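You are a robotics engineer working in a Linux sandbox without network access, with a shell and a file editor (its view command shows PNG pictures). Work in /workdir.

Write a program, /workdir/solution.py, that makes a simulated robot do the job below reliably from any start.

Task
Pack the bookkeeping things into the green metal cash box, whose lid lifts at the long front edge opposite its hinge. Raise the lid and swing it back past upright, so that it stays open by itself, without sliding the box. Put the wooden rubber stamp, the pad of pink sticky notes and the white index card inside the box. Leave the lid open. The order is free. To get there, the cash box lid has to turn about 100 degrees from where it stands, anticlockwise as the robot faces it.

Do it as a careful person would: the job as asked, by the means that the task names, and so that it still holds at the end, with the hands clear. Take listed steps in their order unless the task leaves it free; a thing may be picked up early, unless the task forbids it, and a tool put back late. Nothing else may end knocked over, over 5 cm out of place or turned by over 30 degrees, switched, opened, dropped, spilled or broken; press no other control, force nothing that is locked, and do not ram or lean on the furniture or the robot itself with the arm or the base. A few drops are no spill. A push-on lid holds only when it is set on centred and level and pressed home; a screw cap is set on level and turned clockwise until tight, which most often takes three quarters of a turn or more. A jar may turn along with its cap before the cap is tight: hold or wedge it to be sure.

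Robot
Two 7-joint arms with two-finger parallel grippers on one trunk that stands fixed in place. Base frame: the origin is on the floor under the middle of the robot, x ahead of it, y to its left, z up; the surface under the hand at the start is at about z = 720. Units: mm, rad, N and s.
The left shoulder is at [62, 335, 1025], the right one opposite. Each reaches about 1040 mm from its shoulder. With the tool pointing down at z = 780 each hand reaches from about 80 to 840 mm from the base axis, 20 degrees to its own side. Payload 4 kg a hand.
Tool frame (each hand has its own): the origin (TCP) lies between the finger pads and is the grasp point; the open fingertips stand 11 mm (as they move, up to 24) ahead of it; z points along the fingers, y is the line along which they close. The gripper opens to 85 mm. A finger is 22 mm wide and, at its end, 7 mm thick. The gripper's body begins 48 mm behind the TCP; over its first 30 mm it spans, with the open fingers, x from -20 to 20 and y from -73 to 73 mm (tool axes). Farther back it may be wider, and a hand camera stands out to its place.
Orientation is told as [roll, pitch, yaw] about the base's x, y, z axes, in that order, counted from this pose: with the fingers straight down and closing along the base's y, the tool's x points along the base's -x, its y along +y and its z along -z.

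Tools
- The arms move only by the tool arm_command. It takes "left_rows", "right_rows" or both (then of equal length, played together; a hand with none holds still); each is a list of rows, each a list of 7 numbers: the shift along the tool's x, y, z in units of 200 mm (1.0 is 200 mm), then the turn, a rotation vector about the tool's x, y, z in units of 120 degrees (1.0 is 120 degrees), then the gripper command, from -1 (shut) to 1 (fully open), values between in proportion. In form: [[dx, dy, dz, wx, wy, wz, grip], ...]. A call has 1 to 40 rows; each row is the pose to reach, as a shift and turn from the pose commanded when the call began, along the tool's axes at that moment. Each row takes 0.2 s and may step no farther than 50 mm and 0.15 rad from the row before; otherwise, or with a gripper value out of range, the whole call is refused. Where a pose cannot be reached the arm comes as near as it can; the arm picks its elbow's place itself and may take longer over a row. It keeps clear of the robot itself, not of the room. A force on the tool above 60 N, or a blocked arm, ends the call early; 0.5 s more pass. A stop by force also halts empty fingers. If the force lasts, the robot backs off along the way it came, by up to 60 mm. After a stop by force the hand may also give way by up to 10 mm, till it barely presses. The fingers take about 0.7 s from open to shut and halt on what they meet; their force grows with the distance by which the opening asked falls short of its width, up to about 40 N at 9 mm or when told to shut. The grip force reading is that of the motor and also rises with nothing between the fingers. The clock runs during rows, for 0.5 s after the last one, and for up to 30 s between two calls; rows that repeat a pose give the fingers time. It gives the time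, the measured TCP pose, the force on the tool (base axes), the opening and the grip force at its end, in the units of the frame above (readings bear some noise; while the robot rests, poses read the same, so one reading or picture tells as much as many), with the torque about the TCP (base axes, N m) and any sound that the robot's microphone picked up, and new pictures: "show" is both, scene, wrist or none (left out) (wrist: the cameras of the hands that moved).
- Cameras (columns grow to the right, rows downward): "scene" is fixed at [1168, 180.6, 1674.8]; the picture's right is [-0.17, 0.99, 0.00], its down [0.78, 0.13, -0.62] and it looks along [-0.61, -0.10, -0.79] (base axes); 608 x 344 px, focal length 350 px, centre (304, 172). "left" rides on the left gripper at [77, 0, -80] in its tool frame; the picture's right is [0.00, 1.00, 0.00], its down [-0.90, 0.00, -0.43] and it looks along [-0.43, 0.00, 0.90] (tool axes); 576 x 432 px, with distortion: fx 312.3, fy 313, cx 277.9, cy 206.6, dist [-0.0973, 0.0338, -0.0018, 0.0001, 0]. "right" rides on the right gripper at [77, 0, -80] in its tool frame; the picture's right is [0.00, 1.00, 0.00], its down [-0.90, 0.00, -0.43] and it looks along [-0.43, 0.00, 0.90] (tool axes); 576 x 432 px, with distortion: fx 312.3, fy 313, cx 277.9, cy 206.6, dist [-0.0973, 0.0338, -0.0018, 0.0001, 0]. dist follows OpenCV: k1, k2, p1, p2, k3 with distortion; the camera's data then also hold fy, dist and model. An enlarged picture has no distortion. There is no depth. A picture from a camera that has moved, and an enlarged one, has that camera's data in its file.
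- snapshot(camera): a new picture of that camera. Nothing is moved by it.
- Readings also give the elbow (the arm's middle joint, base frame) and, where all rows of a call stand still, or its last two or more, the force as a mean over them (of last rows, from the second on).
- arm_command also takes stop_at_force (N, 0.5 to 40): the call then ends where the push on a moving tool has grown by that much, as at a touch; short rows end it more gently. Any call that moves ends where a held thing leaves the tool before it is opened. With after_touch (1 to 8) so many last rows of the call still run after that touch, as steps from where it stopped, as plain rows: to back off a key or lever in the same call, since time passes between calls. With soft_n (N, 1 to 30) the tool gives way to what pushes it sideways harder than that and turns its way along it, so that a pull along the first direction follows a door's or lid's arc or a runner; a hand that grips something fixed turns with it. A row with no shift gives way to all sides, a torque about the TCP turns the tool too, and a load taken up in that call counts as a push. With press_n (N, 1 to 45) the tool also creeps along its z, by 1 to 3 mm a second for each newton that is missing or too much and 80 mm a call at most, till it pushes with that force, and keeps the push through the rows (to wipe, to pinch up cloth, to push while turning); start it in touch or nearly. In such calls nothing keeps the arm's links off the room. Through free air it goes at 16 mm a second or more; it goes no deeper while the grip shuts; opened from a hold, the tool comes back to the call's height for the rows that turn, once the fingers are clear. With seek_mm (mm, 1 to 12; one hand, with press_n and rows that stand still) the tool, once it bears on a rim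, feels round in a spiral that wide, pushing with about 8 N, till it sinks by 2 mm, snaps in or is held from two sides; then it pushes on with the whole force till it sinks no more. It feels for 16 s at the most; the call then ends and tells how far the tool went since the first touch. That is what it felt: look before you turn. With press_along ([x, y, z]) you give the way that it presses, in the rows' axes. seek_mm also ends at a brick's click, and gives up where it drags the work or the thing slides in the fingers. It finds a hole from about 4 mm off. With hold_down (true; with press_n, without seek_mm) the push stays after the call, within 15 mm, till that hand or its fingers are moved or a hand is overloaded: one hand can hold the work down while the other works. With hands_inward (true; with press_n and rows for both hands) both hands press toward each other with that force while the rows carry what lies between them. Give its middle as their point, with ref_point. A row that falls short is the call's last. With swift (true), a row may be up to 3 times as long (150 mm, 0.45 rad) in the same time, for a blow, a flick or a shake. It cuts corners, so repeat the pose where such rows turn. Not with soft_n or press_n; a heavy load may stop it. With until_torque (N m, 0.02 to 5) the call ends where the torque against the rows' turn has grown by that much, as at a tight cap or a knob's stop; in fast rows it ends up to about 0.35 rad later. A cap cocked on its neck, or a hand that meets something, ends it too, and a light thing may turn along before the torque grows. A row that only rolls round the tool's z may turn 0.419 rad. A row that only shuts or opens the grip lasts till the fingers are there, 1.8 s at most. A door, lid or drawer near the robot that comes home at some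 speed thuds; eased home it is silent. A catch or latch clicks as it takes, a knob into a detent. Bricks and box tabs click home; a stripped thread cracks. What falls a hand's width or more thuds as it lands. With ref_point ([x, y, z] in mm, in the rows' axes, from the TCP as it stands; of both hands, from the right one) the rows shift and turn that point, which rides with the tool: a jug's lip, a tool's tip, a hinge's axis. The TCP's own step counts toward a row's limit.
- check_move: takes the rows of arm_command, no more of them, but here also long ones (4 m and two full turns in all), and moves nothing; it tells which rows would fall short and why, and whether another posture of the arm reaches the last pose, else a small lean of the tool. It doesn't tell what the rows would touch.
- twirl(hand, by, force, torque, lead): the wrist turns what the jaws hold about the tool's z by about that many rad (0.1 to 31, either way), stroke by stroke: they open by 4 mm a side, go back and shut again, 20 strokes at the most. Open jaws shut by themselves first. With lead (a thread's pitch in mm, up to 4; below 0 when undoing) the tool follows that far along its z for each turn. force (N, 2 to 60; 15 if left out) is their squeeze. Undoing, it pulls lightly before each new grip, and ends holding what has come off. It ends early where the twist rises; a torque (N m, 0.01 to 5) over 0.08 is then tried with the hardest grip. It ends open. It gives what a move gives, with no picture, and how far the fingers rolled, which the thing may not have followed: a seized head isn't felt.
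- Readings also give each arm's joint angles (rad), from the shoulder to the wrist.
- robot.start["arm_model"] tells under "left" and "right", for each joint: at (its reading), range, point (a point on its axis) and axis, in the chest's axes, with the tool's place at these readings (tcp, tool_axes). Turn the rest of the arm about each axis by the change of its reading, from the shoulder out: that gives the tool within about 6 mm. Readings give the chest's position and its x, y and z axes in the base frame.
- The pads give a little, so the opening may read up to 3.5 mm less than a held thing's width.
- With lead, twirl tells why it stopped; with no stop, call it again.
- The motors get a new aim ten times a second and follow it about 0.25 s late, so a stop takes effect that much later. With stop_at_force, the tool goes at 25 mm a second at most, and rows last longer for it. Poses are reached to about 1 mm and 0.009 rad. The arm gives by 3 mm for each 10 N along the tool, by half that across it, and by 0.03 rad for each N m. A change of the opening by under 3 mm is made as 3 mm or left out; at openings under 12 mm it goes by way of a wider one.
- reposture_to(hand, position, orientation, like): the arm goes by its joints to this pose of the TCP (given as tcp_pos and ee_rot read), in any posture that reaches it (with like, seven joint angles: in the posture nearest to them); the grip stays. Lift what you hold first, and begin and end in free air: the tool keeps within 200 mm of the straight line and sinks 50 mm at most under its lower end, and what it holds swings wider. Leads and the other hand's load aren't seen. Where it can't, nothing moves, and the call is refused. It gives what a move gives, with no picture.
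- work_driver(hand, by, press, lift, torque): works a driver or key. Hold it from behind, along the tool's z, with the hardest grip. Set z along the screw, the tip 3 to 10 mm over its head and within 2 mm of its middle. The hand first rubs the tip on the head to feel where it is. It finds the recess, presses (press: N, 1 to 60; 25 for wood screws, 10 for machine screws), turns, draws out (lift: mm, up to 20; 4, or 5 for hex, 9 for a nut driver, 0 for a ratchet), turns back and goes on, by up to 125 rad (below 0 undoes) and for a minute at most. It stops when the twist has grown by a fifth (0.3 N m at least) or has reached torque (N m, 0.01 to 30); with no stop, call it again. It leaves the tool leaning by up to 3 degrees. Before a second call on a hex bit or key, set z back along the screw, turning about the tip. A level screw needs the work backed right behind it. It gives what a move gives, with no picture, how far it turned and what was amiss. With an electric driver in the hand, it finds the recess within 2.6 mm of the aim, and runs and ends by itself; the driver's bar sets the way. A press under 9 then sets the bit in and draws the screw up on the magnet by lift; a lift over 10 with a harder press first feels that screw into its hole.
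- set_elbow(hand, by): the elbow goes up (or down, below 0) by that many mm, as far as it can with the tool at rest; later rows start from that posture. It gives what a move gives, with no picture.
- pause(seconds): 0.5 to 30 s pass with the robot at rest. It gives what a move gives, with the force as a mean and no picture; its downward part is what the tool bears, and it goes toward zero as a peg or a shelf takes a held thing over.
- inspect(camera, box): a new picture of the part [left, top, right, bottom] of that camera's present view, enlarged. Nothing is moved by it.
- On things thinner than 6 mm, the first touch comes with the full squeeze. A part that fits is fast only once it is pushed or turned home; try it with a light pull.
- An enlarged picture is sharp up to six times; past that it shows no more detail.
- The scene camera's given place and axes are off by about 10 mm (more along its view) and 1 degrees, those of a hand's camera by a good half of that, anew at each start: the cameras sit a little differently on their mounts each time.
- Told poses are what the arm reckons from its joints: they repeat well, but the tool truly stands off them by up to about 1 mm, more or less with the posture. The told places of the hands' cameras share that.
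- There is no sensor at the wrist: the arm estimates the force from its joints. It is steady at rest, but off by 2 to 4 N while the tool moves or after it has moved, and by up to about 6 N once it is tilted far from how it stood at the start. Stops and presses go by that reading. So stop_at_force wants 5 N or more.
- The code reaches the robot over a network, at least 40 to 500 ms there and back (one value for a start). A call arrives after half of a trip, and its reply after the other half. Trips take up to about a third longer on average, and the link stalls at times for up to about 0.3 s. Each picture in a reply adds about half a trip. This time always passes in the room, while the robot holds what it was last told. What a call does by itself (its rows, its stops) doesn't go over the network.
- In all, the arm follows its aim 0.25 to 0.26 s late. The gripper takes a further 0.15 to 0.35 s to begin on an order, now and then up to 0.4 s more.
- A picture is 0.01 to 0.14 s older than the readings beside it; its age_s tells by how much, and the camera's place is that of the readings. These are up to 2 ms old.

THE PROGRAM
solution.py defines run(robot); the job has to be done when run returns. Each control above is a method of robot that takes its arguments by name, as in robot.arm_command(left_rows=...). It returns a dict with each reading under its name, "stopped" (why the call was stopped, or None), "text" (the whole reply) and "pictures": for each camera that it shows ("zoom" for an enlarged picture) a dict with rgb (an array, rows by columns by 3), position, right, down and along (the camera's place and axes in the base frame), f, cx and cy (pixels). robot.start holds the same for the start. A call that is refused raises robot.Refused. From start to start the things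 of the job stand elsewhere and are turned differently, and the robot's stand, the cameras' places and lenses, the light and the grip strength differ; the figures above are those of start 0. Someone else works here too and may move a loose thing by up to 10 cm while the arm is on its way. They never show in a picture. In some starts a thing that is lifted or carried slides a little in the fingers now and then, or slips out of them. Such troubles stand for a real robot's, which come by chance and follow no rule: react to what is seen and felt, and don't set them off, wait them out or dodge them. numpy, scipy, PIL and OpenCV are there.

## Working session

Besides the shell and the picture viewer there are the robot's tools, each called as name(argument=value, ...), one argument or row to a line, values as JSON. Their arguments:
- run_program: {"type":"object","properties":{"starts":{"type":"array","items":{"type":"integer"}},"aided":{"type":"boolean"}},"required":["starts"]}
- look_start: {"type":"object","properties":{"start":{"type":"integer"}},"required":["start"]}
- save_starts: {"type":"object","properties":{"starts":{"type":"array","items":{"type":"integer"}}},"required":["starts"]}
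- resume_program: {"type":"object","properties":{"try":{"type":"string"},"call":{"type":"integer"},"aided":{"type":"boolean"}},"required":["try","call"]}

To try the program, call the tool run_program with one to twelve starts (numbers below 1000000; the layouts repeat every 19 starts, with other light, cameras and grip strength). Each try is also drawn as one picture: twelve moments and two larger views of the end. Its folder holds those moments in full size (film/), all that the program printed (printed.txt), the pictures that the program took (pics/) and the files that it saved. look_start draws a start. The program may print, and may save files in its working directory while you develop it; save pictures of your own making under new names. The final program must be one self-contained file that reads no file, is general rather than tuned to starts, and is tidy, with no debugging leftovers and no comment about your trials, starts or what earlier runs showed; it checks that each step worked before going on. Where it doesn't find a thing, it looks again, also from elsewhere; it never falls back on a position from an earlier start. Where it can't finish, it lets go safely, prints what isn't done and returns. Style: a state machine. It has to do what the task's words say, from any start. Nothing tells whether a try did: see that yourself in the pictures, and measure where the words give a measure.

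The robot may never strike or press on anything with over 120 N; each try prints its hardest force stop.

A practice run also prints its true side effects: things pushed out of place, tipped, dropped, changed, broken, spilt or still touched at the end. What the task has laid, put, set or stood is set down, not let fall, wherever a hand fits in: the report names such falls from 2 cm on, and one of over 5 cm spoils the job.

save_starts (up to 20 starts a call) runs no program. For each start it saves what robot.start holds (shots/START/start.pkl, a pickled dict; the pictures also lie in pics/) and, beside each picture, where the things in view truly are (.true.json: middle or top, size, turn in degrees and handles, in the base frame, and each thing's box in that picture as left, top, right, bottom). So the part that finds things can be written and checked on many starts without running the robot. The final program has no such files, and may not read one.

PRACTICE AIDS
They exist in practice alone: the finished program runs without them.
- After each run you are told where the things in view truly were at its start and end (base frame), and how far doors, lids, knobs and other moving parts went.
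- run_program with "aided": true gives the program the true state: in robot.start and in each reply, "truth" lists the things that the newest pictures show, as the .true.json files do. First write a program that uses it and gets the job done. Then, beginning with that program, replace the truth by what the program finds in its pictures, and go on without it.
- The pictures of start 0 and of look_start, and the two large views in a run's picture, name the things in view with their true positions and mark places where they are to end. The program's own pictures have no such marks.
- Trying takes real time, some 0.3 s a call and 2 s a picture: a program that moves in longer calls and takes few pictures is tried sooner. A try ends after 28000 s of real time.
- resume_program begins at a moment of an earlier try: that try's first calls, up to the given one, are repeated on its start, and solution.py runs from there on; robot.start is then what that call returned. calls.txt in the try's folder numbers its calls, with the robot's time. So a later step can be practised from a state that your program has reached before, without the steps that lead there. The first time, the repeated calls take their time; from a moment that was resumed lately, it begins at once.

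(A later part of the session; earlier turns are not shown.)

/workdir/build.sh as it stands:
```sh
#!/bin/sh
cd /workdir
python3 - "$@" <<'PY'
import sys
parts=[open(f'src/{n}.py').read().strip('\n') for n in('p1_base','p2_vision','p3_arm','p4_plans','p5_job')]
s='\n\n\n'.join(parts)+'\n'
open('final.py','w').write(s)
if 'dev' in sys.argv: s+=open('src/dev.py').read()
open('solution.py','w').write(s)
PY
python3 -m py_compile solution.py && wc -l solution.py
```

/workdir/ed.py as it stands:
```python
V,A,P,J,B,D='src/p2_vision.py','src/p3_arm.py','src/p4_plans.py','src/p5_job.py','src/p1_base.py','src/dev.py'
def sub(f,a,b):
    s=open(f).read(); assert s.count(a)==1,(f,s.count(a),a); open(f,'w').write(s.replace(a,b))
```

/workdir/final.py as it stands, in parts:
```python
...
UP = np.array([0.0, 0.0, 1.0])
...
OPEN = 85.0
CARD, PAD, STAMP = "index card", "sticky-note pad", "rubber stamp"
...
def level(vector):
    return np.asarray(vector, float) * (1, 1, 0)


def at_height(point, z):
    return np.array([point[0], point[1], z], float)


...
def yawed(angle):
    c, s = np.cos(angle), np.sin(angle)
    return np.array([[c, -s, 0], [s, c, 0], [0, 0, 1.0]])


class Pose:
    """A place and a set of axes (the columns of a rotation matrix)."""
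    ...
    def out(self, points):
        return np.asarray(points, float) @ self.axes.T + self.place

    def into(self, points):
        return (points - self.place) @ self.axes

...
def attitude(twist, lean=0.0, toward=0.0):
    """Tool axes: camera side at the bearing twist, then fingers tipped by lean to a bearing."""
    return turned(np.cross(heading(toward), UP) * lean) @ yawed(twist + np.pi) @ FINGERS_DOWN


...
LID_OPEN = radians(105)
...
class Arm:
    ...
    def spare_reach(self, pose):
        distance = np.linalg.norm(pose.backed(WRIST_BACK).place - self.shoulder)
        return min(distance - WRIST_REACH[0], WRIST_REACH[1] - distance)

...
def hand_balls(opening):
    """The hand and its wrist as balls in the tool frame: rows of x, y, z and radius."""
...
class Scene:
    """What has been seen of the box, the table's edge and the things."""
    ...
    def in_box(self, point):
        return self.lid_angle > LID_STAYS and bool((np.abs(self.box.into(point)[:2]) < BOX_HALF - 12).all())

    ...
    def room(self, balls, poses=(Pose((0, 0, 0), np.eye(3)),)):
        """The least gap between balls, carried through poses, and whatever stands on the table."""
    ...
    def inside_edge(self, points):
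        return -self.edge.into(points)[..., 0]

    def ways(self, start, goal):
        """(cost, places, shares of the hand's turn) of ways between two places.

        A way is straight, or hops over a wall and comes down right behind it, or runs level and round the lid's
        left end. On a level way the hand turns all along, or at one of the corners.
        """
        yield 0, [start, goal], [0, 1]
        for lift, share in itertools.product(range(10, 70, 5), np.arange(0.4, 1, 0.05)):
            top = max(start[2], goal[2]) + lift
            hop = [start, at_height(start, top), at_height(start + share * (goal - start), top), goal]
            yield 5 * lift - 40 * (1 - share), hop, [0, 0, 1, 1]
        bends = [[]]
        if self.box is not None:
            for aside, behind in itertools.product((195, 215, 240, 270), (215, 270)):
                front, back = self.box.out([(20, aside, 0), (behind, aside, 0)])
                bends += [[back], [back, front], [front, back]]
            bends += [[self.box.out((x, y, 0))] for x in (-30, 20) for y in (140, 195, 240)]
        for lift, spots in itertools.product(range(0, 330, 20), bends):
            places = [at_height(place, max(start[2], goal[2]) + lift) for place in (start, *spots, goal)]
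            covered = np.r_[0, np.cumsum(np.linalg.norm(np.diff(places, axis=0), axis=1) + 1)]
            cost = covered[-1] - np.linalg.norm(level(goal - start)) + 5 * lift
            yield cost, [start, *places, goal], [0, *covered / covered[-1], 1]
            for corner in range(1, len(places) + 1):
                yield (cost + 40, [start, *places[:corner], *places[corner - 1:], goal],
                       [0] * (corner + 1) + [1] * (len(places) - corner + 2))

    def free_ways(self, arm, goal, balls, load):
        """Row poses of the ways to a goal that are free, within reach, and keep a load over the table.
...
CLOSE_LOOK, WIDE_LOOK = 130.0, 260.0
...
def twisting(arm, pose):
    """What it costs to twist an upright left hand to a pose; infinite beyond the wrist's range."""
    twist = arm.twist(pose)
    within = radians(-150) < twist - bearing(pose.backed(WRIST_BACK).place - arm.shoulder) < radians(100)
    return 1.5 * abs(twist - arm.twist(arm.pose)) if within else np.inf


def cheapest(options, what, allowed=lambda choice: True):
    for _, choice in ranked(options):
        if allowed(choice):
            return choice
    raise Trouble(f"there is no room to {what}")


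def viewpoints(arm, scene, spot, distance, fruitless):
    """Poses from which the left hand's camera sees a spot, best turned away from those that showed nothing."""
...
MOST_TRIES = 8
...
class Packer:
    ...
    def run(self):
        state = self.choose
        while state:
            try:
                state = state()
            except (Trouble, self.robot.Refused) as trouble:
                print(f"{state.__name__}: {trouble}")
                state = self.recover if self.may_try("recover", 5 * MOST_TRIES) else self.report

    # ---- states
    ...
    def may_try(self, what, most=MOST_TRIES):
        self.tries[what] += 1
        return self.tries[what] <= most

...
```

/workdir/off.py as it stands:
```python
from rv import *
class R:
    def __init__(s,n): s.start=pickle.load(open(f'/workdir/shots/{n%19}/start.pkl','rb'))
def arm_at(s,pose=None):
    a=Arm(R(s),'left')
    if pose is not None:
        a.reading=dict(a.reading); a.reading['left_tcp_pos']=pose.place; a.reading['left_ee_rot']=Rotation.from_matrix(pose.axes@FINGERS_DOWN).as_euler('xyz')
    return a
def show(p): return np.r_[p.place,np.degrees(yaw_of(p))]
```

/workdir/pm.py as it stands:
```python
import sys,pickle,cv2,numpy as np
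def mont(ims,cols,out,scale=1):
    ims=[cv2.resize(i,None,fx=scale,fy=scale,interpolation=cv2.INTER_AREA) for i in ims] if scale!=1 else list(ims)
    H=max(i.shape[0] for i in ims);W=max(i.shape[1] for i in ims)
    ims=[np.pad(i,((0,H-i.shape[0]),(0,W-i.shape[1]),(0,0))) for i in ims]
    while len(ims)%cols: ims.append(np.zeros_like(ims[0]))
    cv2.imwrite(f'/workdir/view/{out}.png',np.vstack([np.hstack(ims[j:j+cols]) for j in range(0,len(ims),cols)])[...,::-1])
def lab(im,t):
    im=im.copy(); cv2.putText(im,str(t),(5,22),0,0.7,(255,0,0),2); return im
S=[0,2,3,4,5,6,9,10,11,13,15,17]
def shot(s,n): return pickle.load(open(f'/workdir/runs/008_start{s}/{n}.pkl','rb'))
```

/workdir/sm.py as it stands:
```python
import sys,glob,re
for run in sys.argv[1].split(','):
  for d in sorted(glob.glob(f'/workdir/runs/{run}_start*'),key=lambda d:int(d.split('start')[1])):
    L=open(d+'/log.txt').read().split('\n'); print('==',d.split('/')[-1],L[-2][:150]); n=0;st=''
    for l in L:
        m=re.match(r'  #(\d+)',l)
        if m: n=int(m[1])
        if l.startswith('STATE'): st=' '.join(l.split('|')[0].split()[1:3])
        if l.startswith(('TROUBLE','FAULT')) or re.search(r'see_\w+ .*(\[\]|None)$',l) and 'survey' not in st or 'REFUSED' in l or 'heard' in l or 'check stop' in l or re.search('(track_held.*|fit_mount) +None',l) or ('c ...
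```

```bash
cd /workdir && cat rv.py | head -30; cat > t39.py <<'E'
from off import *
import time, sys
from multiprocessing import Pool
def case(k):
    rs=np.random.RandomState(k)
    a=arm_at(k); a.shoulder=np.array([rs.uniform(57,64),rs.uniform(333.8,335.6),1025])
    c=[(520,-187),(484,-223),(520,-258),(555,-152),(555,-223),(590,-188)][k%6]
    box=Pose((*c,720),yawed(radians(45)))
    sc=Scene(box,LID_OPEN,Pose((550,260,720),yawed(radians(135))))
    rest=Pose(a.shoulder+(440,-70,-20),attitude(radians(-90)))
    for _ in range(200):
        p=box.out((rs.uniform(-60,60),rs.uniform(-90,260),rs.uniform(80,230)))
        lean=rs.choice([0,0,0,12,24,36,45]); tw=radians(rs.uniform(-170,10))
        pose=Pose(p,attitude(tw,radians(lean),radians(rs.choice([-45,-45,np.degrees(tw)]))))
        if a.spare_reach(pose)>0 and sc.room(hand_balls(OPEN),[pose])>3 and twisting(a,pose)<np.inf: break
    a=arm_at(k,pose); a.shoulder=rest.place-(440,-70,-20)
    t=time.process_time()
    w=next(sc.free_ways(a,rest,hand_balls(OPEN),None),None)
    return k,w is not None,round(time.process_time()-t,1),box.into(pose.place).round(),round(a.spare_reach(pose))
with Pool(8) as P_: R_=P_.map(case,range(int(sys.argv[1])))
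bad=[r for r in R_ if not r[1]]
print(len(bad),'of',len(R_),'cpu max',max(r[2] for r in R_),'mean',np.mean([r[2] for r in R_]))
for r in bad[:15]: print(r)
E
nproc; timeout 550 python3 t39.py 120
```

```text
import glob,os,pickle,time,sys
exec(''.join(open(f'/workdir/src/{n}.py').read()+'\n' for n in('p1_base','p2_vision','p3_arm','p4_plans')))
from pm import mont,lab
np.set_printoptions(precision=1,suppress=True,linewidth=220)
def snaps(run,s):
    d=f'/workdir/runs/{run}_start{s}'
    pk=sorted(glob.glob(d+'/v*.pkl'),key=lambda f:int(os.path.basename(f)[1:-4])); pn=sorted((f for f in glob.glob(d+'/pics/*.png') if not os.path.basename(f).startswith('000')),key=lambda f:int(os.path.basename(f).split('_')[0]))
    return {int(os.path.basename(a)[1:-4]):(a,b) for a,b in zip(pk,pn)}
def load_view(run,s,n):
    a,b=snaps(run,s)[n]; d=pickle.load(open(a,'rb')); d['pic']['rgb']=cv2.imread(b)[...,::-1].copy(); cam=b.split('_')[-1][:-4]
    P=d['P']; P['thing']=P['thing'] and P['thing'].replace('sticky notes',PAD); f=lambda p:None if p is None else Pose(*p)
    sc=Scene(f(P['box']),P['lid'],f(P['edge']),{k.replace('sticky notes',PAD):f(v) for k,v in P['things'].items()})
    e=P['mount'].get(cam); v=View(d['pic'],np.zeros(6) if e is None else e,d['w']); v.d=d; v.cam=cam
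    return v,sc
def draw(v,parts,im=None,col=(255,0,0)):
    im=v.rgb.copy() if im is None else im
    w,n=outline(v,parts)
    for p in w@v.pixels(np.vstack(parts)): cv2.circle(im,tuple(np.round(p).astype(int).tolist()),1,col,-1)
    return im
if __name__=='__main__' and sys.argv[0].endswith('rv.py'):
    cols=int(sys.argv[1]); ims=[]
    for a in sys.argv[2:]:
        run,s,ns=a.split(':')
        for n in ns.split(','): ims.append(lab(load_view(run,s,int(n))[0].rgb,f'{s}#{n}'))
    mont(ims,cols,'a',min(1,1800/cols/576))
2
6 of 120 cpu max 19.5 mean 1.1891666666666667
(1, False, 17.5, array([-60.,  16., 102.]), 16)
(2, False, 18.6, array([  6.,  62., 143.]), 17)
(57, False, 19.5, array([-11.,  19., 165.]), 22)
(64, False, 17.6, array([ 11.,  67., 149.]), 25)
(97, False, 19.2, array([ -6.,  10., 196.]), 1)
(104, False, 19.4, array([ 60.,  80., 178.]), 7)
```

```bash
cd /workdir && python3 - <<'E'
from ed import *
sub(A,'''        for lift, spots in itertools.product(range(0, 330, 20), bends):
            places = [at_height(place, max(start[2], goal[2]) + lift) for place in (start, *spots, goal)]
            covered = np.r_[0, np.cumsum(np.linalg.norm(np.diff(places, axis=0), axis=1) + 1)]
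            cost = covered[-1] - np.linalg.norm(level(goal - start)) + 5 * lift
''','''        lifts = [*range(0, 330, 20), *np.arange(-40, -abs(start[2] - goal[2]) - 40, -40)]
        for lift, spots in itertools.product(lifts, bends):
            places = [at_height(place, max(start[2], goal[2]) + lift) for place in (start, *spots, goal)]
            covered = np.r_[0, np.cumsum(np.linalg.norm(np.diff(places, axis=0), axis=1) + 1)]
            cost = covered[-1] - np.linalg.norm(level(goal - start)) + (5 * lift if lift >= 0 else 300 - lift)
''')
sub(J,'''                state = self.recover if self.may_try("recover", 5 * MOST_TRIES) else self.report
''','''                if not self.may_try("recover", 5 * MOST_TRIES):
                    state = self.report
                else:
                    state = self.choose if state == self.recover and self.grip is None else self.recover
''')
E
timeout 550 python3 t39.py 400
```

```text
0 of 400 cpu max 5.7 mean 0.32974999999999993
```

```bash
cd /workdir && cat > t40.py <<'E'
from off import *
import time, sys
from multiprocessing import Pool
def case(k):
    rs=np.random.RandomState(k+1000)
    sh=np.array([rs.uniform(57,64),rs.uniform(333.8,335.6),1025])
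    def arm(pose=None):
        a=arm_at(k,pose); a.shoulder=sh; return a
    a=arm()
    c=[(520,-187),(484,-223),(520,-258),(555,-152),(555,-223),(590,-188)][k%6]
    box=Pose((*c,720),yawed(radians(45)))
    sc=Scene(box,LID_OPEN,Pose((550,260,720),yawed(radians(135))))
    def spot():
        while 1:
            p=box.out((rs.uniform(-40,520),rs.uniform(-60,300),0))
            if sc.room(np.array([[*p+20*UP,0]]))>45 and not sc.in_box(p) and sc.inside_edge(p)>20: return p
    sc.things[STAMP]=Pose(spot(),yawed(rs.uniform(0,6)))
    rest=Pose(sh+(440,-70,-20),attitude(radians(-90)))
    mode=k//6%4
    try:
        if mode==3:
            for _ in range(500):
                p=box.out((rs.uniform(-40,400),rs.uniform(-70,420),rs.uniform(90,220)))
                tow=radians(-45+rs.uniform(-45,35)); pose=Pose(p,attitude(tow-np.pi/2,radians(rs.uniform(28,90)),tow))
                if a.spare_reach(pose)>0 and sc.room(hand_balls(OPEN),[pose])>3: break
            a=arm(pose); goal=Pose(rest.place+(100,0,0),pose.axes)
        else:
            a=arm(rest)
            s0=box.out((rs.uniform(-50,50),rs.uniform(-90,90),0)) if mode!=1 else spot()
            pose=cheapest(viewpoints(a,sc,s0,rs.choice([CLOSE_LOOK,WIDE_LOOK]),()),'l')
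            a=arm(pose)
            s1=spot() if mode!=1 else box.out((rs.uniform(-50,50),rs.uniform(-90,90),0))
            goal=rest if mode==2 else cheapest(viewpoints(a,sc,s1,rs.choice([CLOSE_LOOK,WIDE_LOOK]),()),'l')
    except Trouble: return k,mode,'noview',0,box.into(s0).round(),(box.into(s1).round() if 's1' in dir() else None)
    t=time.process_time()
    w=next(sc.free_ways(a,goal,hand_balls(OPEN),None),None)
    return k,mode,w is not None,round(time.process_time()-t,1),box.into(pose.place).round(),box.into(goal.place).round(),round(a.spare_reach(pose)),round(a.spare_reach(goal))
with Pool(2) as P_: R_=P_.map(case,range(int(sys.argv[1])),chunksize=6)
bad=[r for r in R_ if r[2] is not True]
print(len(bad),'of',len(R_),'cpu max',max(r[3] for r in R_),'mean',np.mean([r[3] for r in R_]))
for r in bad[:25]: print(r)
E
timeout 570 python3 t40.py 480
```

```text
10 of 480 cpu max 5.5 mean 0.17270833333333335
(4, 0, 'noview', 0, array([-42., -48.,   0.]), array([159.,  53.,   0.]))
(30, 1, 'noview', 0, array([174.,  44.,   0.]), None)
(51, 0, 'noview', 0, array([-49., -23.,   0.]), array([151.,  70.,   0.]))
(200, 1, 'noview', 0, array([157.,  -6.,   0.]), None)
(289, 0, 'noview', 0, array([35., -2.,  0.]), array([180.,  13.,   0.]))
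(314, 0, 'noview', 0, array([  9., -11.,   0.]), array([220., -35.,   0.]))
(318, 1, 'noview', 0, array([214., -21.,   0.]), None)
(323, 1, 'noview', 0, array([152.,  11.,   0.]), None)
(409, 0, 'noview', 0, array([-34.,  53.,   0.]), array([216., -22.,   0.]))
(435, 0, 'noview', 0, array([ 45., -31.,   0.]), array([202.,  20.,   0.]))
```

```bash
cd /workdir && ./build.sh dev
```

```text
1828 solution.py
```

run_program(
  starts=[103,105,106,107,108,109,110,111,112,113,114,115],
  aided=true,
)

```text
start 103: the program ran to its end; ended at 338 s after 238 calls; force stops 0; side effects: none; picture: runs/044_start103/film.png
truly, at the start (base frame, mm): cash box lid middle [518.0, -189.0, 796.0], turned to -0.0 degrees (shut 0.0, open 105.0); rubber stamp middle [658.0, 146.0, 759.0], turned -121.0 degrees; sticky notes middle [561.0, 194.0, 725.0], turned 112.0 degrees; index card middle [763.0, 353.0, 721.0], turned -150.0 degrees; cash box middle [520.0, -187.0, 746.0], turned -45.0 degrees
truly, at the end (base frame, mm): cash box lid middle [612.0, -96.0, 854.0], turned to 105.0 degrees (shut 0.0, open 105.0); rubber stamp middle [441.0, -165.0, 763.0], turned -46.0 degrees; cash box top [520.0, -187.0, 724.0], turned -45.0 degrees; sticky notes middle [520.0, -159.0, 729.0], turned 44.0 degrees; index card middle [569.0, -244.0, 725.0], turned -132.0 degrees; cash box middle [520.0, -187.0, 746.0], turned -45.0 degrees
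truly, parts that move: cash box lid turns from 0 (shut) to 105 (open) degrees: -0 at the start, -0 to 105 on the way, 105 at the end
grasp: stopped in row 3 (left hand): the held thing left the tool; the commanded pose is now the measured one
set_down: stopped in row 8 (left hand): the held thing left the tool; the commanded pose is now the measured one
set_down: stopped in row 5 (left hand): the held thing left the tool; the commanded pose is now the measured one
The lid is open and all three things are in the box.

start 105: the program ran to its end; ended at 324 s after 189 calls; force stops 0; side effects: none; picture: runs/044_start105/film.png
truly, at the start (base frame, mm): cash box lid middle [518.0, -189.0, 796.0], turned to -0.0 degrees (shut 0.0, open 105.0); rubber stamp middle [630.0, 12.0, 759.0], turned 143.0 degrees; sticky notes middle [637.0, 169.0, 725.0], turned 61.0 degrees; index card middle [704.0, 329.0, 721.0], turned 38.0 degrees; cash box middle [520.0, -187.0, 746.0], turned -45.0 degrees
truly, at the end (base frame, mm): cash box lid middle [612.0, -96.0, 854.0], turned to 105.0 degrees (shut 0.0, open 105.0); rubber stamp middle [437.0, -167.0, 763.0], turned 135.0 degrees; cash box top [520.0, -187.0, 724.0], turned -45.0 degrees; sticky notes middle [520.0, -154.0, 729.0], turned -45.0 degrees; index card middle [564.0, -237.0, 725.0], turned 46.0 degrees; cash box middle [520.0, -187.0, 746.0], turned -45.0 degrees
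truly, parts that move: cash box lid turns from 0 (shut) to 105 (open) degrees: -0 at the start, -0 to 105 on the way, 105 at the end
The lid is open and all three things are in the box.

start 106: the program ran to its end; ended at 309 s after 192 calls; force stops 0; side effects: none; picture: runs/044_start106/film.png
truly, at the start (base frame, mm): cash box lid middle [518.0, -189.0, 796.0], turned to -0.0 degrees (shut 0.0, open 105.0); rubber stamp middle [564.0, -46.0, 759.0], turned 78.0 degrees; sticky notes middle [414.0, 23.0, 725.0], turned 106.0 degrees; index card middle [647.0, 228.0, 721.0], turned -153.0 degrees; cash box middle [520.0, -187.0, 746.0], turned -45.0 degrees
truly, at the end (base frame, mm): cash box lid middle [612.0, -96.0, 854.0], turned to 105.0 degrees (shut 0.0, open 105.0); rubber stamp middle [432.0, -174.0, 763.0], turned 140.0 degrees; cash box top [520.0, -187.0, 724.0], turned -45.0 degrees; sticky notes middle [519.0, -159.0, 729.0], turned 46.0 degrees; index card middle [566.0, -236.0, 725.0], turned -134.0 degrees; cash box middle [520.0, -187.0, 746.0], turned -45.0 degrees
truly, parts that move: cash box lid turns from 0 (shut) to 105 (open) degrees: -0 at the start, -0 to 105 on the way, 105 at the end
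The lid is open and all three things are in the box.

start 107: the program ran to its end; ended at 275 s after 157 calls; force stops 0; side effects: none; picture: runs/044_start107/film.png
truly, at the start (base frame, mm): cash box lid middle [483.0, -224.0, 796.0], turned to -0.0 degrees (shut 0.0, open 105.0); rubber stamp middle [575.0, -5.0, 759.0], turned 18.0 degrees; sticky notes middle [453.0, 34.0, 725.0], turned 92.0 degrees; index card middle [718.0, 226.0, 721.0], turned 97.0 degrees; cash box middle [484.0, -223.0, 746.0], turned -45.0 degrees
truly, at the end (base frame, mm): cash box lid middle [576.0, -131.0, 854.0], turned to 105.0 degrees (shut 0.0, open 105.0); rubber stamp middle [403.0, -200.0, 763.0], turned -45.0 degrees; cash box top [484.0, -223.0, 724.0], turned -45.0 degrees; sticky notes middle [495.0, -220.0, 729.0], turned 135.0 degrees; index card middle [510.0, -258.0, 735.0], turned 140.0 degrees; cash box middle [484.0, -223.0, 746.0], turned -45.0 degrees
truly, parts that move: cash box lid turns from 0 (shut) to 105 (open) degrees: -0 at the start, -0 to 105 on the way, 105 at the end
The lid is open and all three things are in the box.

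start 108: the program ran to its end; ended at 308 s after 179 calls; force stops 0; side effects: none; picture: runs/044_start108/film.png
truly, at the start (base frame, mm): cash box lid middle [518.0, -189.0, 796.0], turned to -0.0 degrees (shut 0.0, open 105.0); rubber stamp middle [597.0, 167.0, 759.0], turned 125.0 degrees; sticky notes middle [535.0, 82.0, 725.0], turned -60.0 degrees; index card middle [725.0, 401.0, 721.0], turned 47.0 degrees; cash box middle [520.0, -187.0, 746.0], turned -45.0 degrees
truly, at the end (base frame, mm): cash box lid middle [612.0, -96.0, 854.0], turned to 105.0 degrees (shut 0.0, open 105.0); rubber stamp middle [443.0, -167.0, 763.0], turned 135.0 degrees; cash box top [520.0, -187.0, 724.0], turned -45.0 degrees; sticky notes middle [523.0, -159.0, 729.0], turned -135.0 degrees; index card middle [567.0, -235.0, 725.0], turned 44.0 degrees; cash box middle [520.0, -187.0, 746.0], turned -45.0 degrees
truly, parts that move: cash box lid turns from 0 (shut) to 105 (open) degrees: -0 at the start, -0 to 105 on the way, 105 at the end
The lid is open and all three things are in the box.

start 109: the program ran to its end; ended at 580 s after 348 calls; force stops 0; side effects: none; picture: runs/044_start109/film.png
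truly, at the start (base frame, mm): cash box lid middle [483.0, -224.0, 796.0], turned to -0.0 degrees (shut 0.0, open 105.0); rubber stamp middle [557.0, 201.0, 759.0], turned -130.0 degrees; sticky notes middle [578.0, -4.0, 725.0], turned -18.0 degrees; index card middle [726.0, 355.0, 721.0], turned -172.0 degrees; cash box middle [484.0, -223.0, 746.0], turned -45.0 degrees
truly, at the end (base frame, mm): cash box lid middle [576.0, -131.0, 854.0], turned to 105.0 degrees (shut 0.0, open 105.0); rubber stamp middle [406.0, -172.0, 763.0], turned -135.0 degrees; cash box top [484.0, -223.0, 724.0], turned -45.0 degrees; sticky notes middle [485.0, -195.0, 729.0], turned -135.0 degrees; index card middle [522.0, -269.0, 725.0], turned -139.0 degrees; cash box middle [484.0, -223.0, 746.0], turned -45.0 degrees
truly, parts that move: cash box lid turns from 0 (shut) to 105 (open) degrees: -0 at the start, -0 to 105 on the way, 105 at the end
set_down: stopped in row 34 (left hand): the held thing left the tool; the commanded pose is now the measured one
set_down: stopped in row 6 (left hand): the held thing left the tool; the commanded pose is now the measured one
pinch_card: the fingers missed the card
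The lid is open and all three things are in the box.

start 110: the program ran to its end; ended at 373 s after 199 calls; force stops 0; side effects: none; picture: runs/044_start110/film.png
truly, at the start (base frame, mm): cash box lid middle [553.0, -154.0, 796.0], turned to -0.0 degrees (shut 0.0, open 105.0); rubber stamp middle [457.0, 37.0, 759.0], turned -104.0 degrees; sticky notes middle [565.0, 220.0, 725.0], turned -93.0 degrees; index card middle [776.0, 235.0, 721.0], turned -17.0 degrees; cash box middle [555.0, -152.0, 746.0], turned -45.0 degrees
truly, at the end (base frame, mm): cash box lid middle [647.0, -60.0, 854.0], turned to 105.0 degrees (shut 0.0, open 105.0); rubber stamp middle [478.0, -117.0, 763.0], turned 45.0 degrees; cash box top [555.0, -152.0, 724.0], turned -45.0 degrees; sticky notes middle [541.0, -140.0, 729.0], turned 135.0 degrees; index card middle [591.0, -186.0, 731.0], turned -47.0 degrees; cash box middle [555.0, -152.0, 746.0], turned -45.0 degrees
truly, parts that move: cash box lid turns from 0 (shut) to 105 (open) degrees: -0 at the start, -0 to 105 on the way, 105 at the end
grasp: stopped in row 3 (left hand): the held thing left the tool; the commanded pose is now the measured one
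grasp: the sticky-note pad is not where it was
The lid is open and all three things are in the box.

start 111: the program ran to its end; ended at 348 s after 209 calls; force stops 0; side effects: none; picture: runs/044_start111/film.png
truly, at the start (base frame, mm): cash box lid middle [483.0, -224.0, 796.0], turned to -0.0 degrees (shut 0.0, open 105.0); rubber stamp middle [535.0, -47.0, 759.0], turned -173.0 degrees; sticky notes middle [577.0, 71.0, 725.0], turned 58.0 degrees; index card middle [728.0, 315.0, 721.0], turned -82.0 degrees; cash box middle [484.0, -223.0, 746.0], turned -45.0 degrees
truly, at the end (base frame, mm): cash box lid middle [576.0, -131.0, 854.0], turned to 105.0 degrees (shut 0.0, open 105.0); rubber stamp middle [404.0, -201.0, 763.0], turned 136.0 degrees; cash box top [484.0, -223.0, 724.0], turned -45.0 degrees; sticky notes middle [478.0, -192.0, 729.0], turned -135.0 degrees; index card middle [504.0, -250.0, 733.0], turned -57.0 degrees; cash box middle [484.0, -223.0, 746.0], turned -45.0 degrees
truly, parts that move: cash box lid turns from 0 (shut) to 105 (open) degrees: -0 at the start, -0 to 105 on the way, 105 at the end
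set_down: stopped in row 21 (left hand): the held thing left the tool; the commanded pose is now the measured one
set_down: stopped in row 11 (left hand): the held thing left the tool; the commanded pose is now the measured one
The lid is open and all three things are in the box.
The sticky-note pad was not set down: it slipped out of the fingers and fell into the box.

start 112: the program ran to its end; ended at 316 s after 215 calls; force stops 0; side effects: none; picture: runs/044_start112/film.png
truly, at the start (base frame, mm): cash box lid middle [589.0, -189.0, 796.0], turned to -0.0 degrees (shut 0.0, open 105.0); rubber stamp middle [687.0, 30.0, 759.0], turned -134.0 degrees; sticky notes middle [527.0, 45.0, 725.0], turned -130.0 degrees; index card middle [750.0, 277.0, 721.0], turned 9.0 degrees
truly, at the end (base frame, mm): cash box lid middle [682.0, -95.0, 854.0], turned to 105.0 degrees (shut 0.0, open 105.0); rubber stamp middle [505.0, -172.0, 763.0], turned 134.0 degrees; cash box top [590.0, -187.0, 724.0], turned -45.0 degrees; sticky notes middle [582.0, -151.0, 729.0], turned 135.0 degrees; index card middle [631.0, -236.0, 725.0], turned 43.0 degrees; cash box middle [590.0, -187.0, 746.0], turned -45.0 degrees
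truly, parts that move: cash box lid turns from 0 (shut) to 105 (open) degrees: -0 at the start, -0 to 105 on the way, 105 at the end
The lid is open and all three things are in the box.

start 113: the program ran to its end; ended at 391 s after 252 calls; force stops 0; side effects: none; picture: runs/044_start113/film.png
truly, at the start (base frame, mm): cash box lid middle [518.0, -189.0, 796.0], turned to -0.0 degrees (shut 0.0, open 105.0); rubber stamp middle [607.0, 30.0, 759.0], turned -99.0 degrees; sticky notes middle [448.0, 37.0, 725.0], turned -44.0 degrees; index card middle [745.0, 218.0, 721.0], turned -28.0 degrees; cash box middle [520.0, -187.0, 746.0], turned -45.0 degrees
truly, at the end (base frame, mm): cash box lid middle [612.0, -96.0, 854.0], turned to 105.0 degrees (shut 0.0, open 105.0); rubber stamp middle [434.0, -173.0, 763.0], turned -45.0 degrees; cash box top [520.0, -187.0, 724.0], turned -45.0 degrees; sticky notes middle [519.0, -158.0, 729.0], turned -135.0 degrees; index card middle [546.0, -218.0, 732.0], turned -45.0 degrees; cash box middle [520.0, -187.0, 746.0], turned -45.0 degrees
truly, parts that move: cash box lid turns from 0 (shut) to 105 (open) degrees: -0 at the start, -0 to 105 on the way, 105 at the end
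grasp: the sticky-note pad is not where it was
The lid is open and all three things are in the box.

start 114: the program ran to its end; ended at 283 s after 155 calls; force stops 0; side effects: none; picture: runs/044_start114/film.png
truly, at the start (base frame, mm): cash box lid middle [518.0, -189.0, 796.0], turned to -0.0 degrees (shut 0.0, open 105.0); rubber stamp middle [726.0, 149.0, 759.0], turned -41.0 degrees; sticky notes middle [483.0, 151.0, 725.0], turned -131.0 degrees; index card middle [846.0, 315.0, 721.0], turned 91.0 degrees
truly, at the end (base frame, mm): cash box lid middle [612.0, -96.0, 854.0], turned to 105.0 degrees (shut 0.0, open 105.0); rubber stamp middle [435.0, -175.0, 763.0], turned -45.0 degrees; cash box top [520.0, -188.0, 724.0], turned -45.0 degrees; sticky notes middle [521.0, -160.0, 729.0], turned 135.0 degrees; index card middle [546.0, -203.0, 734.0], turned 106.0 degrees; cash box middle [520.0, -188.0, 746.0], turned -45.0 degrees
truly, parts that move: cash box lid turns from 0 (shut) to 105 (open) degrees: -0 at the start, -0 to 105 on the way, 105 at the end
The lid is open and all three things are in the box.

start 115: the program ran to its end; ended at 261 s after 153 calls; force stops 0; side effects: none; picture: runs/044_start115/film.png
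truly, at the start (base frame, mm): cash box lid middle [483.0, -224.0, 796.0], turned to -0.0 degrees (shut 0.0, open 105.0); rubber stamp middle [594.0, -33.0, 759.0], turned -6.0 degrees; sticky notes middle [491.0, 153.0, 725.0], turned 39.0 degrees; index card middle [636.0, 152.0, 721.0], turned -52.0 degrees
truly, at the end (base frame, mm): cash box lid middle [576.0, -131.0, 854.0], turned to 105.0 degrees (shut 0.0, open 105.0); rubber stamp middle [406.0, -202.0, 763.0], turned -46.0 degrees; cash box top [484.0, -223.0, 724.0], turned -45.0 degrees; sticky notes middle [485.0, -195.0, 729.0], turned -46.0 degrees; index card middle [515.0, -252.0, 732.0], turned -46.0 degrees; cash box middle [484.0, -223.0, 746.0], turned -45.0 degrees
truly, parts that move: cash box lid turns from 0 (shut) to 105 (open) degrees: -0 at the start, -0 to 105 on the way, 105 at the end
The lid is open and all three things are in the box.
```

```bash
cd /workdir && python3 sm.py 044 | cut -c1-200; grep -n -B4 -A10 "held thing left" runs/044_start111/log.txt | sed -e 's/ q \[[^]]*\]//' | grep -v STATE | cut -c1-250 | tail -32
```

```text
== 044_start103 END cpu 39.559436988 {'box': 1, 'survey': 1, 'lid': 1, 'sticky-note pad': 4, 'recover': 3, 'index card': 1, 'rubber stamp': 1, 'review': 1}
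   48 grasp sticky-note | TROUBLE grasp stopped in row 3 (left hand): the held thing left the tool; the commanded pose is now the measured one
   75 set_down sticky-note | TROUBLE set_down stopped in row 8 (left hand): the held thing left the tool; the commanded pose is now the measured one
   108 set_down sticky-note | TROUBLE set_down stopped in row 5 (left hand): the held thing left the tool; the commanded pose is now the measured one
== 044_start105 END cpu 42.635300409 {'box': 1, 'survey': 1, ('park', 'rubber stamp'): 1, 'lid': 1, 'sticky-note pad': 1, 'index card': 1, 'rubber stamp': 1, 'review'
== 044_start106 END cpu 32.828547803 {'box': 1, 'survey': 1, ('park', 'rubber stamp'): 1, 'lid': 1, 'sticky-note pad': 1, 'index card': 1, 'rubber stamp': 1, 'review'
== 044_start107 END cpu 28.769733319 {'box': 1, 'survey': 1, 'lid': 1, 'sticky-note pad': 1, 'index card': 1, 'rubber stamp': 1, 'review': 1}
== 044_start108 END cpu 42.671643351 {'box': 1, 'survey': 1, ('park', 'sticky-note pad'): 1, 'lid': 1, 'sticky-note pad': 1, 'index card': 1, 'rubber stamp': 1, 'revi
== 044_start109 END cpu 62.95389114 {'box': 1, 'survey': 1, ('park', 'sticky-note pad'): 1, 'lid': 1, 'sticky-note pad': 5, 'recover': 3, ('take anew', 'sticky-note p
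   90 set_down sticky-note | TROUBLE set_down stopped in row 34 (left hand): the held thing left the tool; the commanded pose is now the measured one
   118 set_down sticky-note | TROUBLE set_down stopped in row 6 (left hand): the held thing left the tool; the commanded pose is now the measured one
   247 pinch_card index | TROUBLE pinch_card the fingers missed the card
== 044_start110 END cpu 44.223572222 {'box': 1, 'survey': 1, 'lid': 1, 'sticky-note pad': 3, 'recover': 2, ('find anew', 'sticky-note pad'): 1, 'index card': 1, 'rubb
   53 grasp sticky-note | TROUBLE grasp stopped in row 3 (left hand): the held thing left the tool; the commanded pose is now the measured one
   69 grasp sticky-note | TROUBLE grasp the sticky-note pad is not where it was
   114 locate index |  see_table_edge None
== 044_start111 END cpu 43.486778068 {'box': 1, 'survey': 1, ('park', 'rubber stamp'): 1, 'lid': 1, 'sticky-note pad': 2, 'recover': 2, 'index card': 1, 'rubber stamp
   85 set_down sticky-note | TROUBLE set_down stopped in row 21 (left hand): the held thing left the tool; the commanded pose is now the measured one
   116 set_down sticky-note | TROUBLE set_down stopped in row 11 (left hand): the held thing left the tool; the commanded pose is now the measured one
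== 044_start112 END cpu 38.876696253 {'box': 1, 'survey': 1, ('park', 'rubber stamp'): 1, ('park', 'sticky-note pad'): 1, 'lid': 1, 'sticky-note pad': 1, 'index card'
== 044_start113 END cpu 45.037571013 {'box': 1, 'survey': 1, ('park', 'rubber stamp'): 1, ('park', 'sticky-note pad'): 1, 'lid': 1, 'sticky-note pad': 2, ('find anew'
   109 grasp sticky-note | TROUBLE grasp the sticky-note pad is not where it was
== 044_start114 END cpu 27.607880941 {'box': 1, 'survey': 1, 'lid': 1, 'sticky-note pad': 1, 'index card': 1, 'rubber stamp': 1, 'review': 1}
   65 locate index |  see_table_edge None
== 044_start115 END cpu 29.014294813 {'box': 1, 'survey': 1, 'lid': 1, 'sticky-note pad': 1, 'index card': 1, 'rubber stamp': 1, 'review': 1}
97-  #82 arm_ l n=3 t 115.4 [576.2, 70.7, 753.2] F [-0.1, -0.3, -0.2] w 75.9 33.2  
98-  #83 arm_ l n=1 t 116.3 [577.9, 70.4, 754.0] F [0.1, -0.5, -0.2] w 75.9 33.8  
100-      carry sticky-note pad len 310 z 22.0 22.0 21.0 inside 75.0 twist [ -32. -135.] cpu 0.6
101:  #85 arm_ l n=29 t 122.1 [484.6, 80.5, 754.3] F [0.6, -0.4, -0.2] w 19.6 1.6 stopped in row 21 (left hand): the held thing left the tool; the commanded pose is now the measured one 
102:TROUBLE set_down stopped in row 21 (left hand): the held thing left the tool; the commanded pose is now the measured one
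104-  #86 paus l n=0 t 123.8 [484.6, 80.2, 754.5] F [0.5, -0.5, -0.2] w 0.0 24.2  
105-  #87 arm_ l n=3 t 125.5 [484.6, 80.2, 754.5] F [0.4, -0.5, 0.0] w 16.1 0.0  
106-  #88 arm_ l n=5 t 127.2 [484.0, 80.4, 844.6] F [-0.8, 0.6, -1.5] w 16.1 0.0  
107-  #90 arm_ l n=12 t 130.5 [500.8, 265.1, 1004.6] F [0.2, -0.4, 0.7] w 85.1 0.0  
108-  #91 snap right [('cash box l', [576.0, -131.0, 854.0], 105.0, None), ('rubber sta', [640.0, -40.0, 759.0], 180.0, 0), ('sticky not', [556.0, 74.0, 725.0], -45.0, 0), ('index card', [728.0, 315.0, 721.0], -82.0, 0), ('cash box', [484.0, -223.0, 
109-      track_box  (0.98, array([ 487.9, -217.4,  720. ,   44.9]), 105.0)
111-  #93 arm_ l n=10 t 134.0 [439.5, 107.9, 838.2] F [-0.2, 0.5, -2.3] w 85.1 0.1  
112-  #94 snap left [('cash box l', [576.0, -131.0, 854.0], 105.0, None), ('rubber sta', [640.0, -40.0, 759.0], 180.0, 0), ('sticky not', [556.0, 74.0, 725.0], -45.0, 0), ('index card', [728.0, 315.0, 721.0], -82.0, 0), ('cash box', [484.0, -223.0, 7
--
138-      track_box  (0.98, array([ 487.4, -217.2,  720. ,   44.6]), 105.0)
139-  #114 snap left [('cash box l', [576.0, -131.0, 854.0], 105.0, None), ('rubber sta', [640.0, -40.0, 759.0], 180.0, 0), ('sticky not', [329.0, -67.0, 741.0], -135.0, 0), ('index card', [728.0, 315.0, 721.0], -82.0, 0), ('cash box', [484.0, -223.0
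140-      track_held sticky-note pad [0.5 0.1 0.5 0.9]
141-      carry sticky-note pad len 262 z 21.0 71.0 36.0 inside 75.0 twist [-135. -135.] cpu 0.8
142:  #116 arm_ l n=11 t 162.8 [483.9, -194.7, 768.2] F [0.2, -0.4, 0.4] w 25.3 1.4 stopped in row 11 (left hand): the held thing left the tool; the commanded pose is now the measured one 
143:TROUBLE set_down stopped in row 11 (left hand): the held thing left the tool; the commanded pose is now the measured one
145-  #117 paus l n=0 t 164.5 [483.9, -194.7, 768.1] F [0.0, -0.5, 0.1] w 0.0 26.9  
146-  #118 arm_ l n=3 t 166.4 [483.9, -194.7, 768.2] F [0.0, -0.4, -0.1] w 16.1 0.0  
147-  #119 arm_ l n=5 t 168.1 [483.3, -194.6, 857.7] F [0.3, -1.0, 0.6] w 16.1 0.1  
148-  #121 arm_ l n=28 t 178.8 [500.8, 265.6, 1005.9] F [-0.1, -0.2, -0.1] w 85.1 0.1  
149-  #122 snap right [('cash box l', [576.0, -131.0, 854.0], 105.0, None), ('rubber sta', [640.0, -40.0, 759.0], 180.0, 0), ('sticky not', [478.0, -192.0, 729.0], -135.0, 0), ('index card', [728.0, 315.0, 721.0], -82.0, 0), ('cash box', [484.0, -223
150-      track_box  (0.98, array([ 487.9, -217.4,  720. ,   44.9]), 105.0)
152-  #124 arm_ l n=22 t 184.7 [451.2, -153.5, 837.0] F [-0.2, -1.0, -1.4] w 85.1 0.0  
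153-  #125 arm_ l n=1 t 185.6 [451.1, -153.2, 839.2] F [-0.5, -1.1, -1.6] w 85.1 0.0  
```

```bash
cd /workdir && grep -n -B22 -A16 "TROUBLE pinch" runs/044_start109/log.txt | sed -e 's/ q \[[^]]*\]//' -e "s/\[('cash box l.*('index card'/card/" | grep -v STATE | cut -c1-150
```

```text
282-  #226 arm_ l n=3 t 327.2 [715.6, 369.8, 798.5] F [-2.0, -0.9, -1.4] w 16.4 0.0  
283-  #227 arm_ l n=2 t 328.3 [715.1, 369.8, 756.4] F [-2.4, -0.1, 0.2] w 16.4 0.0  
284-  #228 arm_ l n=12 stop_at t 330.8 [715.7, 369.9, 747.9] F [-1.3, -1.0, 0.4] w 16.4 0.0 stopped in row 9 (left hand): the force on the tool change
285-  #229 arm_ l n=2 press_n t 332.0 [715.5, 370.3, 747.5] F [-1.8, -3.9, 10.3] w 16.8 1.2  
286-  #230 arm_ l n=6 t 333.9 [712.1, 373.7, 787.9] F [-0.3, -1.9, -0.5] w 16.4 0.0  
287-  #232 arm_ l n=6 t 336.2 [639.2, 381.7, 838.3] F [1.0, -1.7, 0.1] w 85.0 0.0  
288-  #233 snap left card, [693.0, 384.0, 721.0], -171.0, 0), ('cash box', [484.0, -223.0, 746.0], -45.0, 0)]
289-      see_sheet index card [(1.0, array([693.8, 384.6, 720. ,   9.2]), 1.0)]
290-      see_table_edge  [683.7 394.7 720.  135.1]
292-  #235 arm_ l n=15 t 341.4 [504.3, 264.9, 1006.7] F [-2.6, 0.2, 0.8] w 85.0 0.1  
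293-  #236 arm_ l n=1 t 342.4 [502.5, 263.9, 1003.5] F [-2.0, -0.5, 0.0] w 85.0 0.1  
294-  #237 repo l n=0 t 351.6 [603.1, 429.9, 999.5] F [0.5, -1.3, 1.1] w 85.0 0.1  
295-  #239 arm_ l n=3 t 357.3 [603.2, 429.7, 999.7] F [0.7, -1.2, 1.1] w 29.7 0.1  
296-  #240 arm_ l n=5 t 359.2 [611.6, 483.7, 841.2] F [0.2, -1.4, -0.9] w 29.7 0.0  
297-  #241 arm_ l n=1 t 360.1 [613.4, 485.1, 843.0] F [-0.2, -0.7, -1.2] w 29.7 0.1  
298-  #242 arm_ l n=4 t 361.8 [611.1, 484.8, 721.9] F [-1.5, -1.7, -0.3] w 29.7 0.1  
299-  #243 arm_ l n=21 stop_at t 366.7 [653.1, 415.3, 721.8] F [-0.8, -1.7, -1.5] w 29.7 0.1  
300-  #244 arm_ l n=3 t 368.7 [653.2, 415.3, 721.0] F [-0.6, -1.7, -1.2] w 0.0 24.3  
301-  #245 arm_ l n=3 t 370.7 [653.2, 415.3, 721.0] F [-0.6, -1.8, -1.3] w 30.1 0.1  
302-  #246 arm_ l n=5 t 372.4 [612.2, 484.8, 722.6] F [1.1, -1.9, 0.9] w 30.1 0.1  
303-  #247 arm_ l n=6 t 374.4 [612.0, 484.8, 842.7] F [0.3, -1.7, 0.3] w 30.1 0.2  
304:TROUBLE pinch_card the fingers missed the card
306-  #248 paus l n=0 t 376.1 [612.0, 484.9, 842.2] F [0.2, -1.8, 0.4] w 30.1 0.1  
307-  #249 arm_ l n=3 t 377.5 [612.0, 484.9, 842.2] F [0.3, -1.7, 0.4] w 30.1 0.1  
308-  #250 arm_ l n=5 t 379.2 [612.0, 484.6, 931.8] F [1.8, -0.2, -0.7] w 30.1 0.1  
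309-  #252 arm_ l n=11 t 382.5 [602.4, 264.0, 1005.1] F [-0.6, -2.4, -0.5] w 85.0 0.0  
310-  #253 repo l n=0 t 391.9 [503.4, 264.6, 1004.7] F [0.2, -0.1, -1.6] w 85.0 0.1  
311-  #254 snap right card, [737.0, 309.0, 721.0], -172.0, 0), ('cash box', [484.0, -223.0, 746.0], -45.0, 0)]
312-      track_box  (0.99, array([ 484.9, -221.4,  720. ,   44.1]), 105.0)
314-  #256 arm_ l n=15 t 396.9 [640.6, 380.5, 838.2] F [1.2, -0.5, -0.3] w 85.0 0.1  
315-  #257 snap left card, [737.0, 309.0, 721.0], -172.0, 0), ('cash box', [484.0, -223.0, 746.0], -45.0, 0)]
316-      see_sheet index card [(1.0, array([738.5, 309.2, 720. ,   7.5]), 1.0)]
317-  #259 arm_ l n=3 t 399.8 [685.7, 310.4, 839.0] F [0.6, -2.1, 0.0] w 85.0 0.1  
318-  #260 snap left card, [737.0, 309.0, 721.0], -172.0, 0), ('cash box', [484.0, -223.0, 746.0], -45.0, 0)]
319-      see_sheet index card [(0.99, array([738.4, 308.9, 720. ,   7.6]), 1.0)]
320-      see_table_edge  [669.1 378.  720.  135.1]
```

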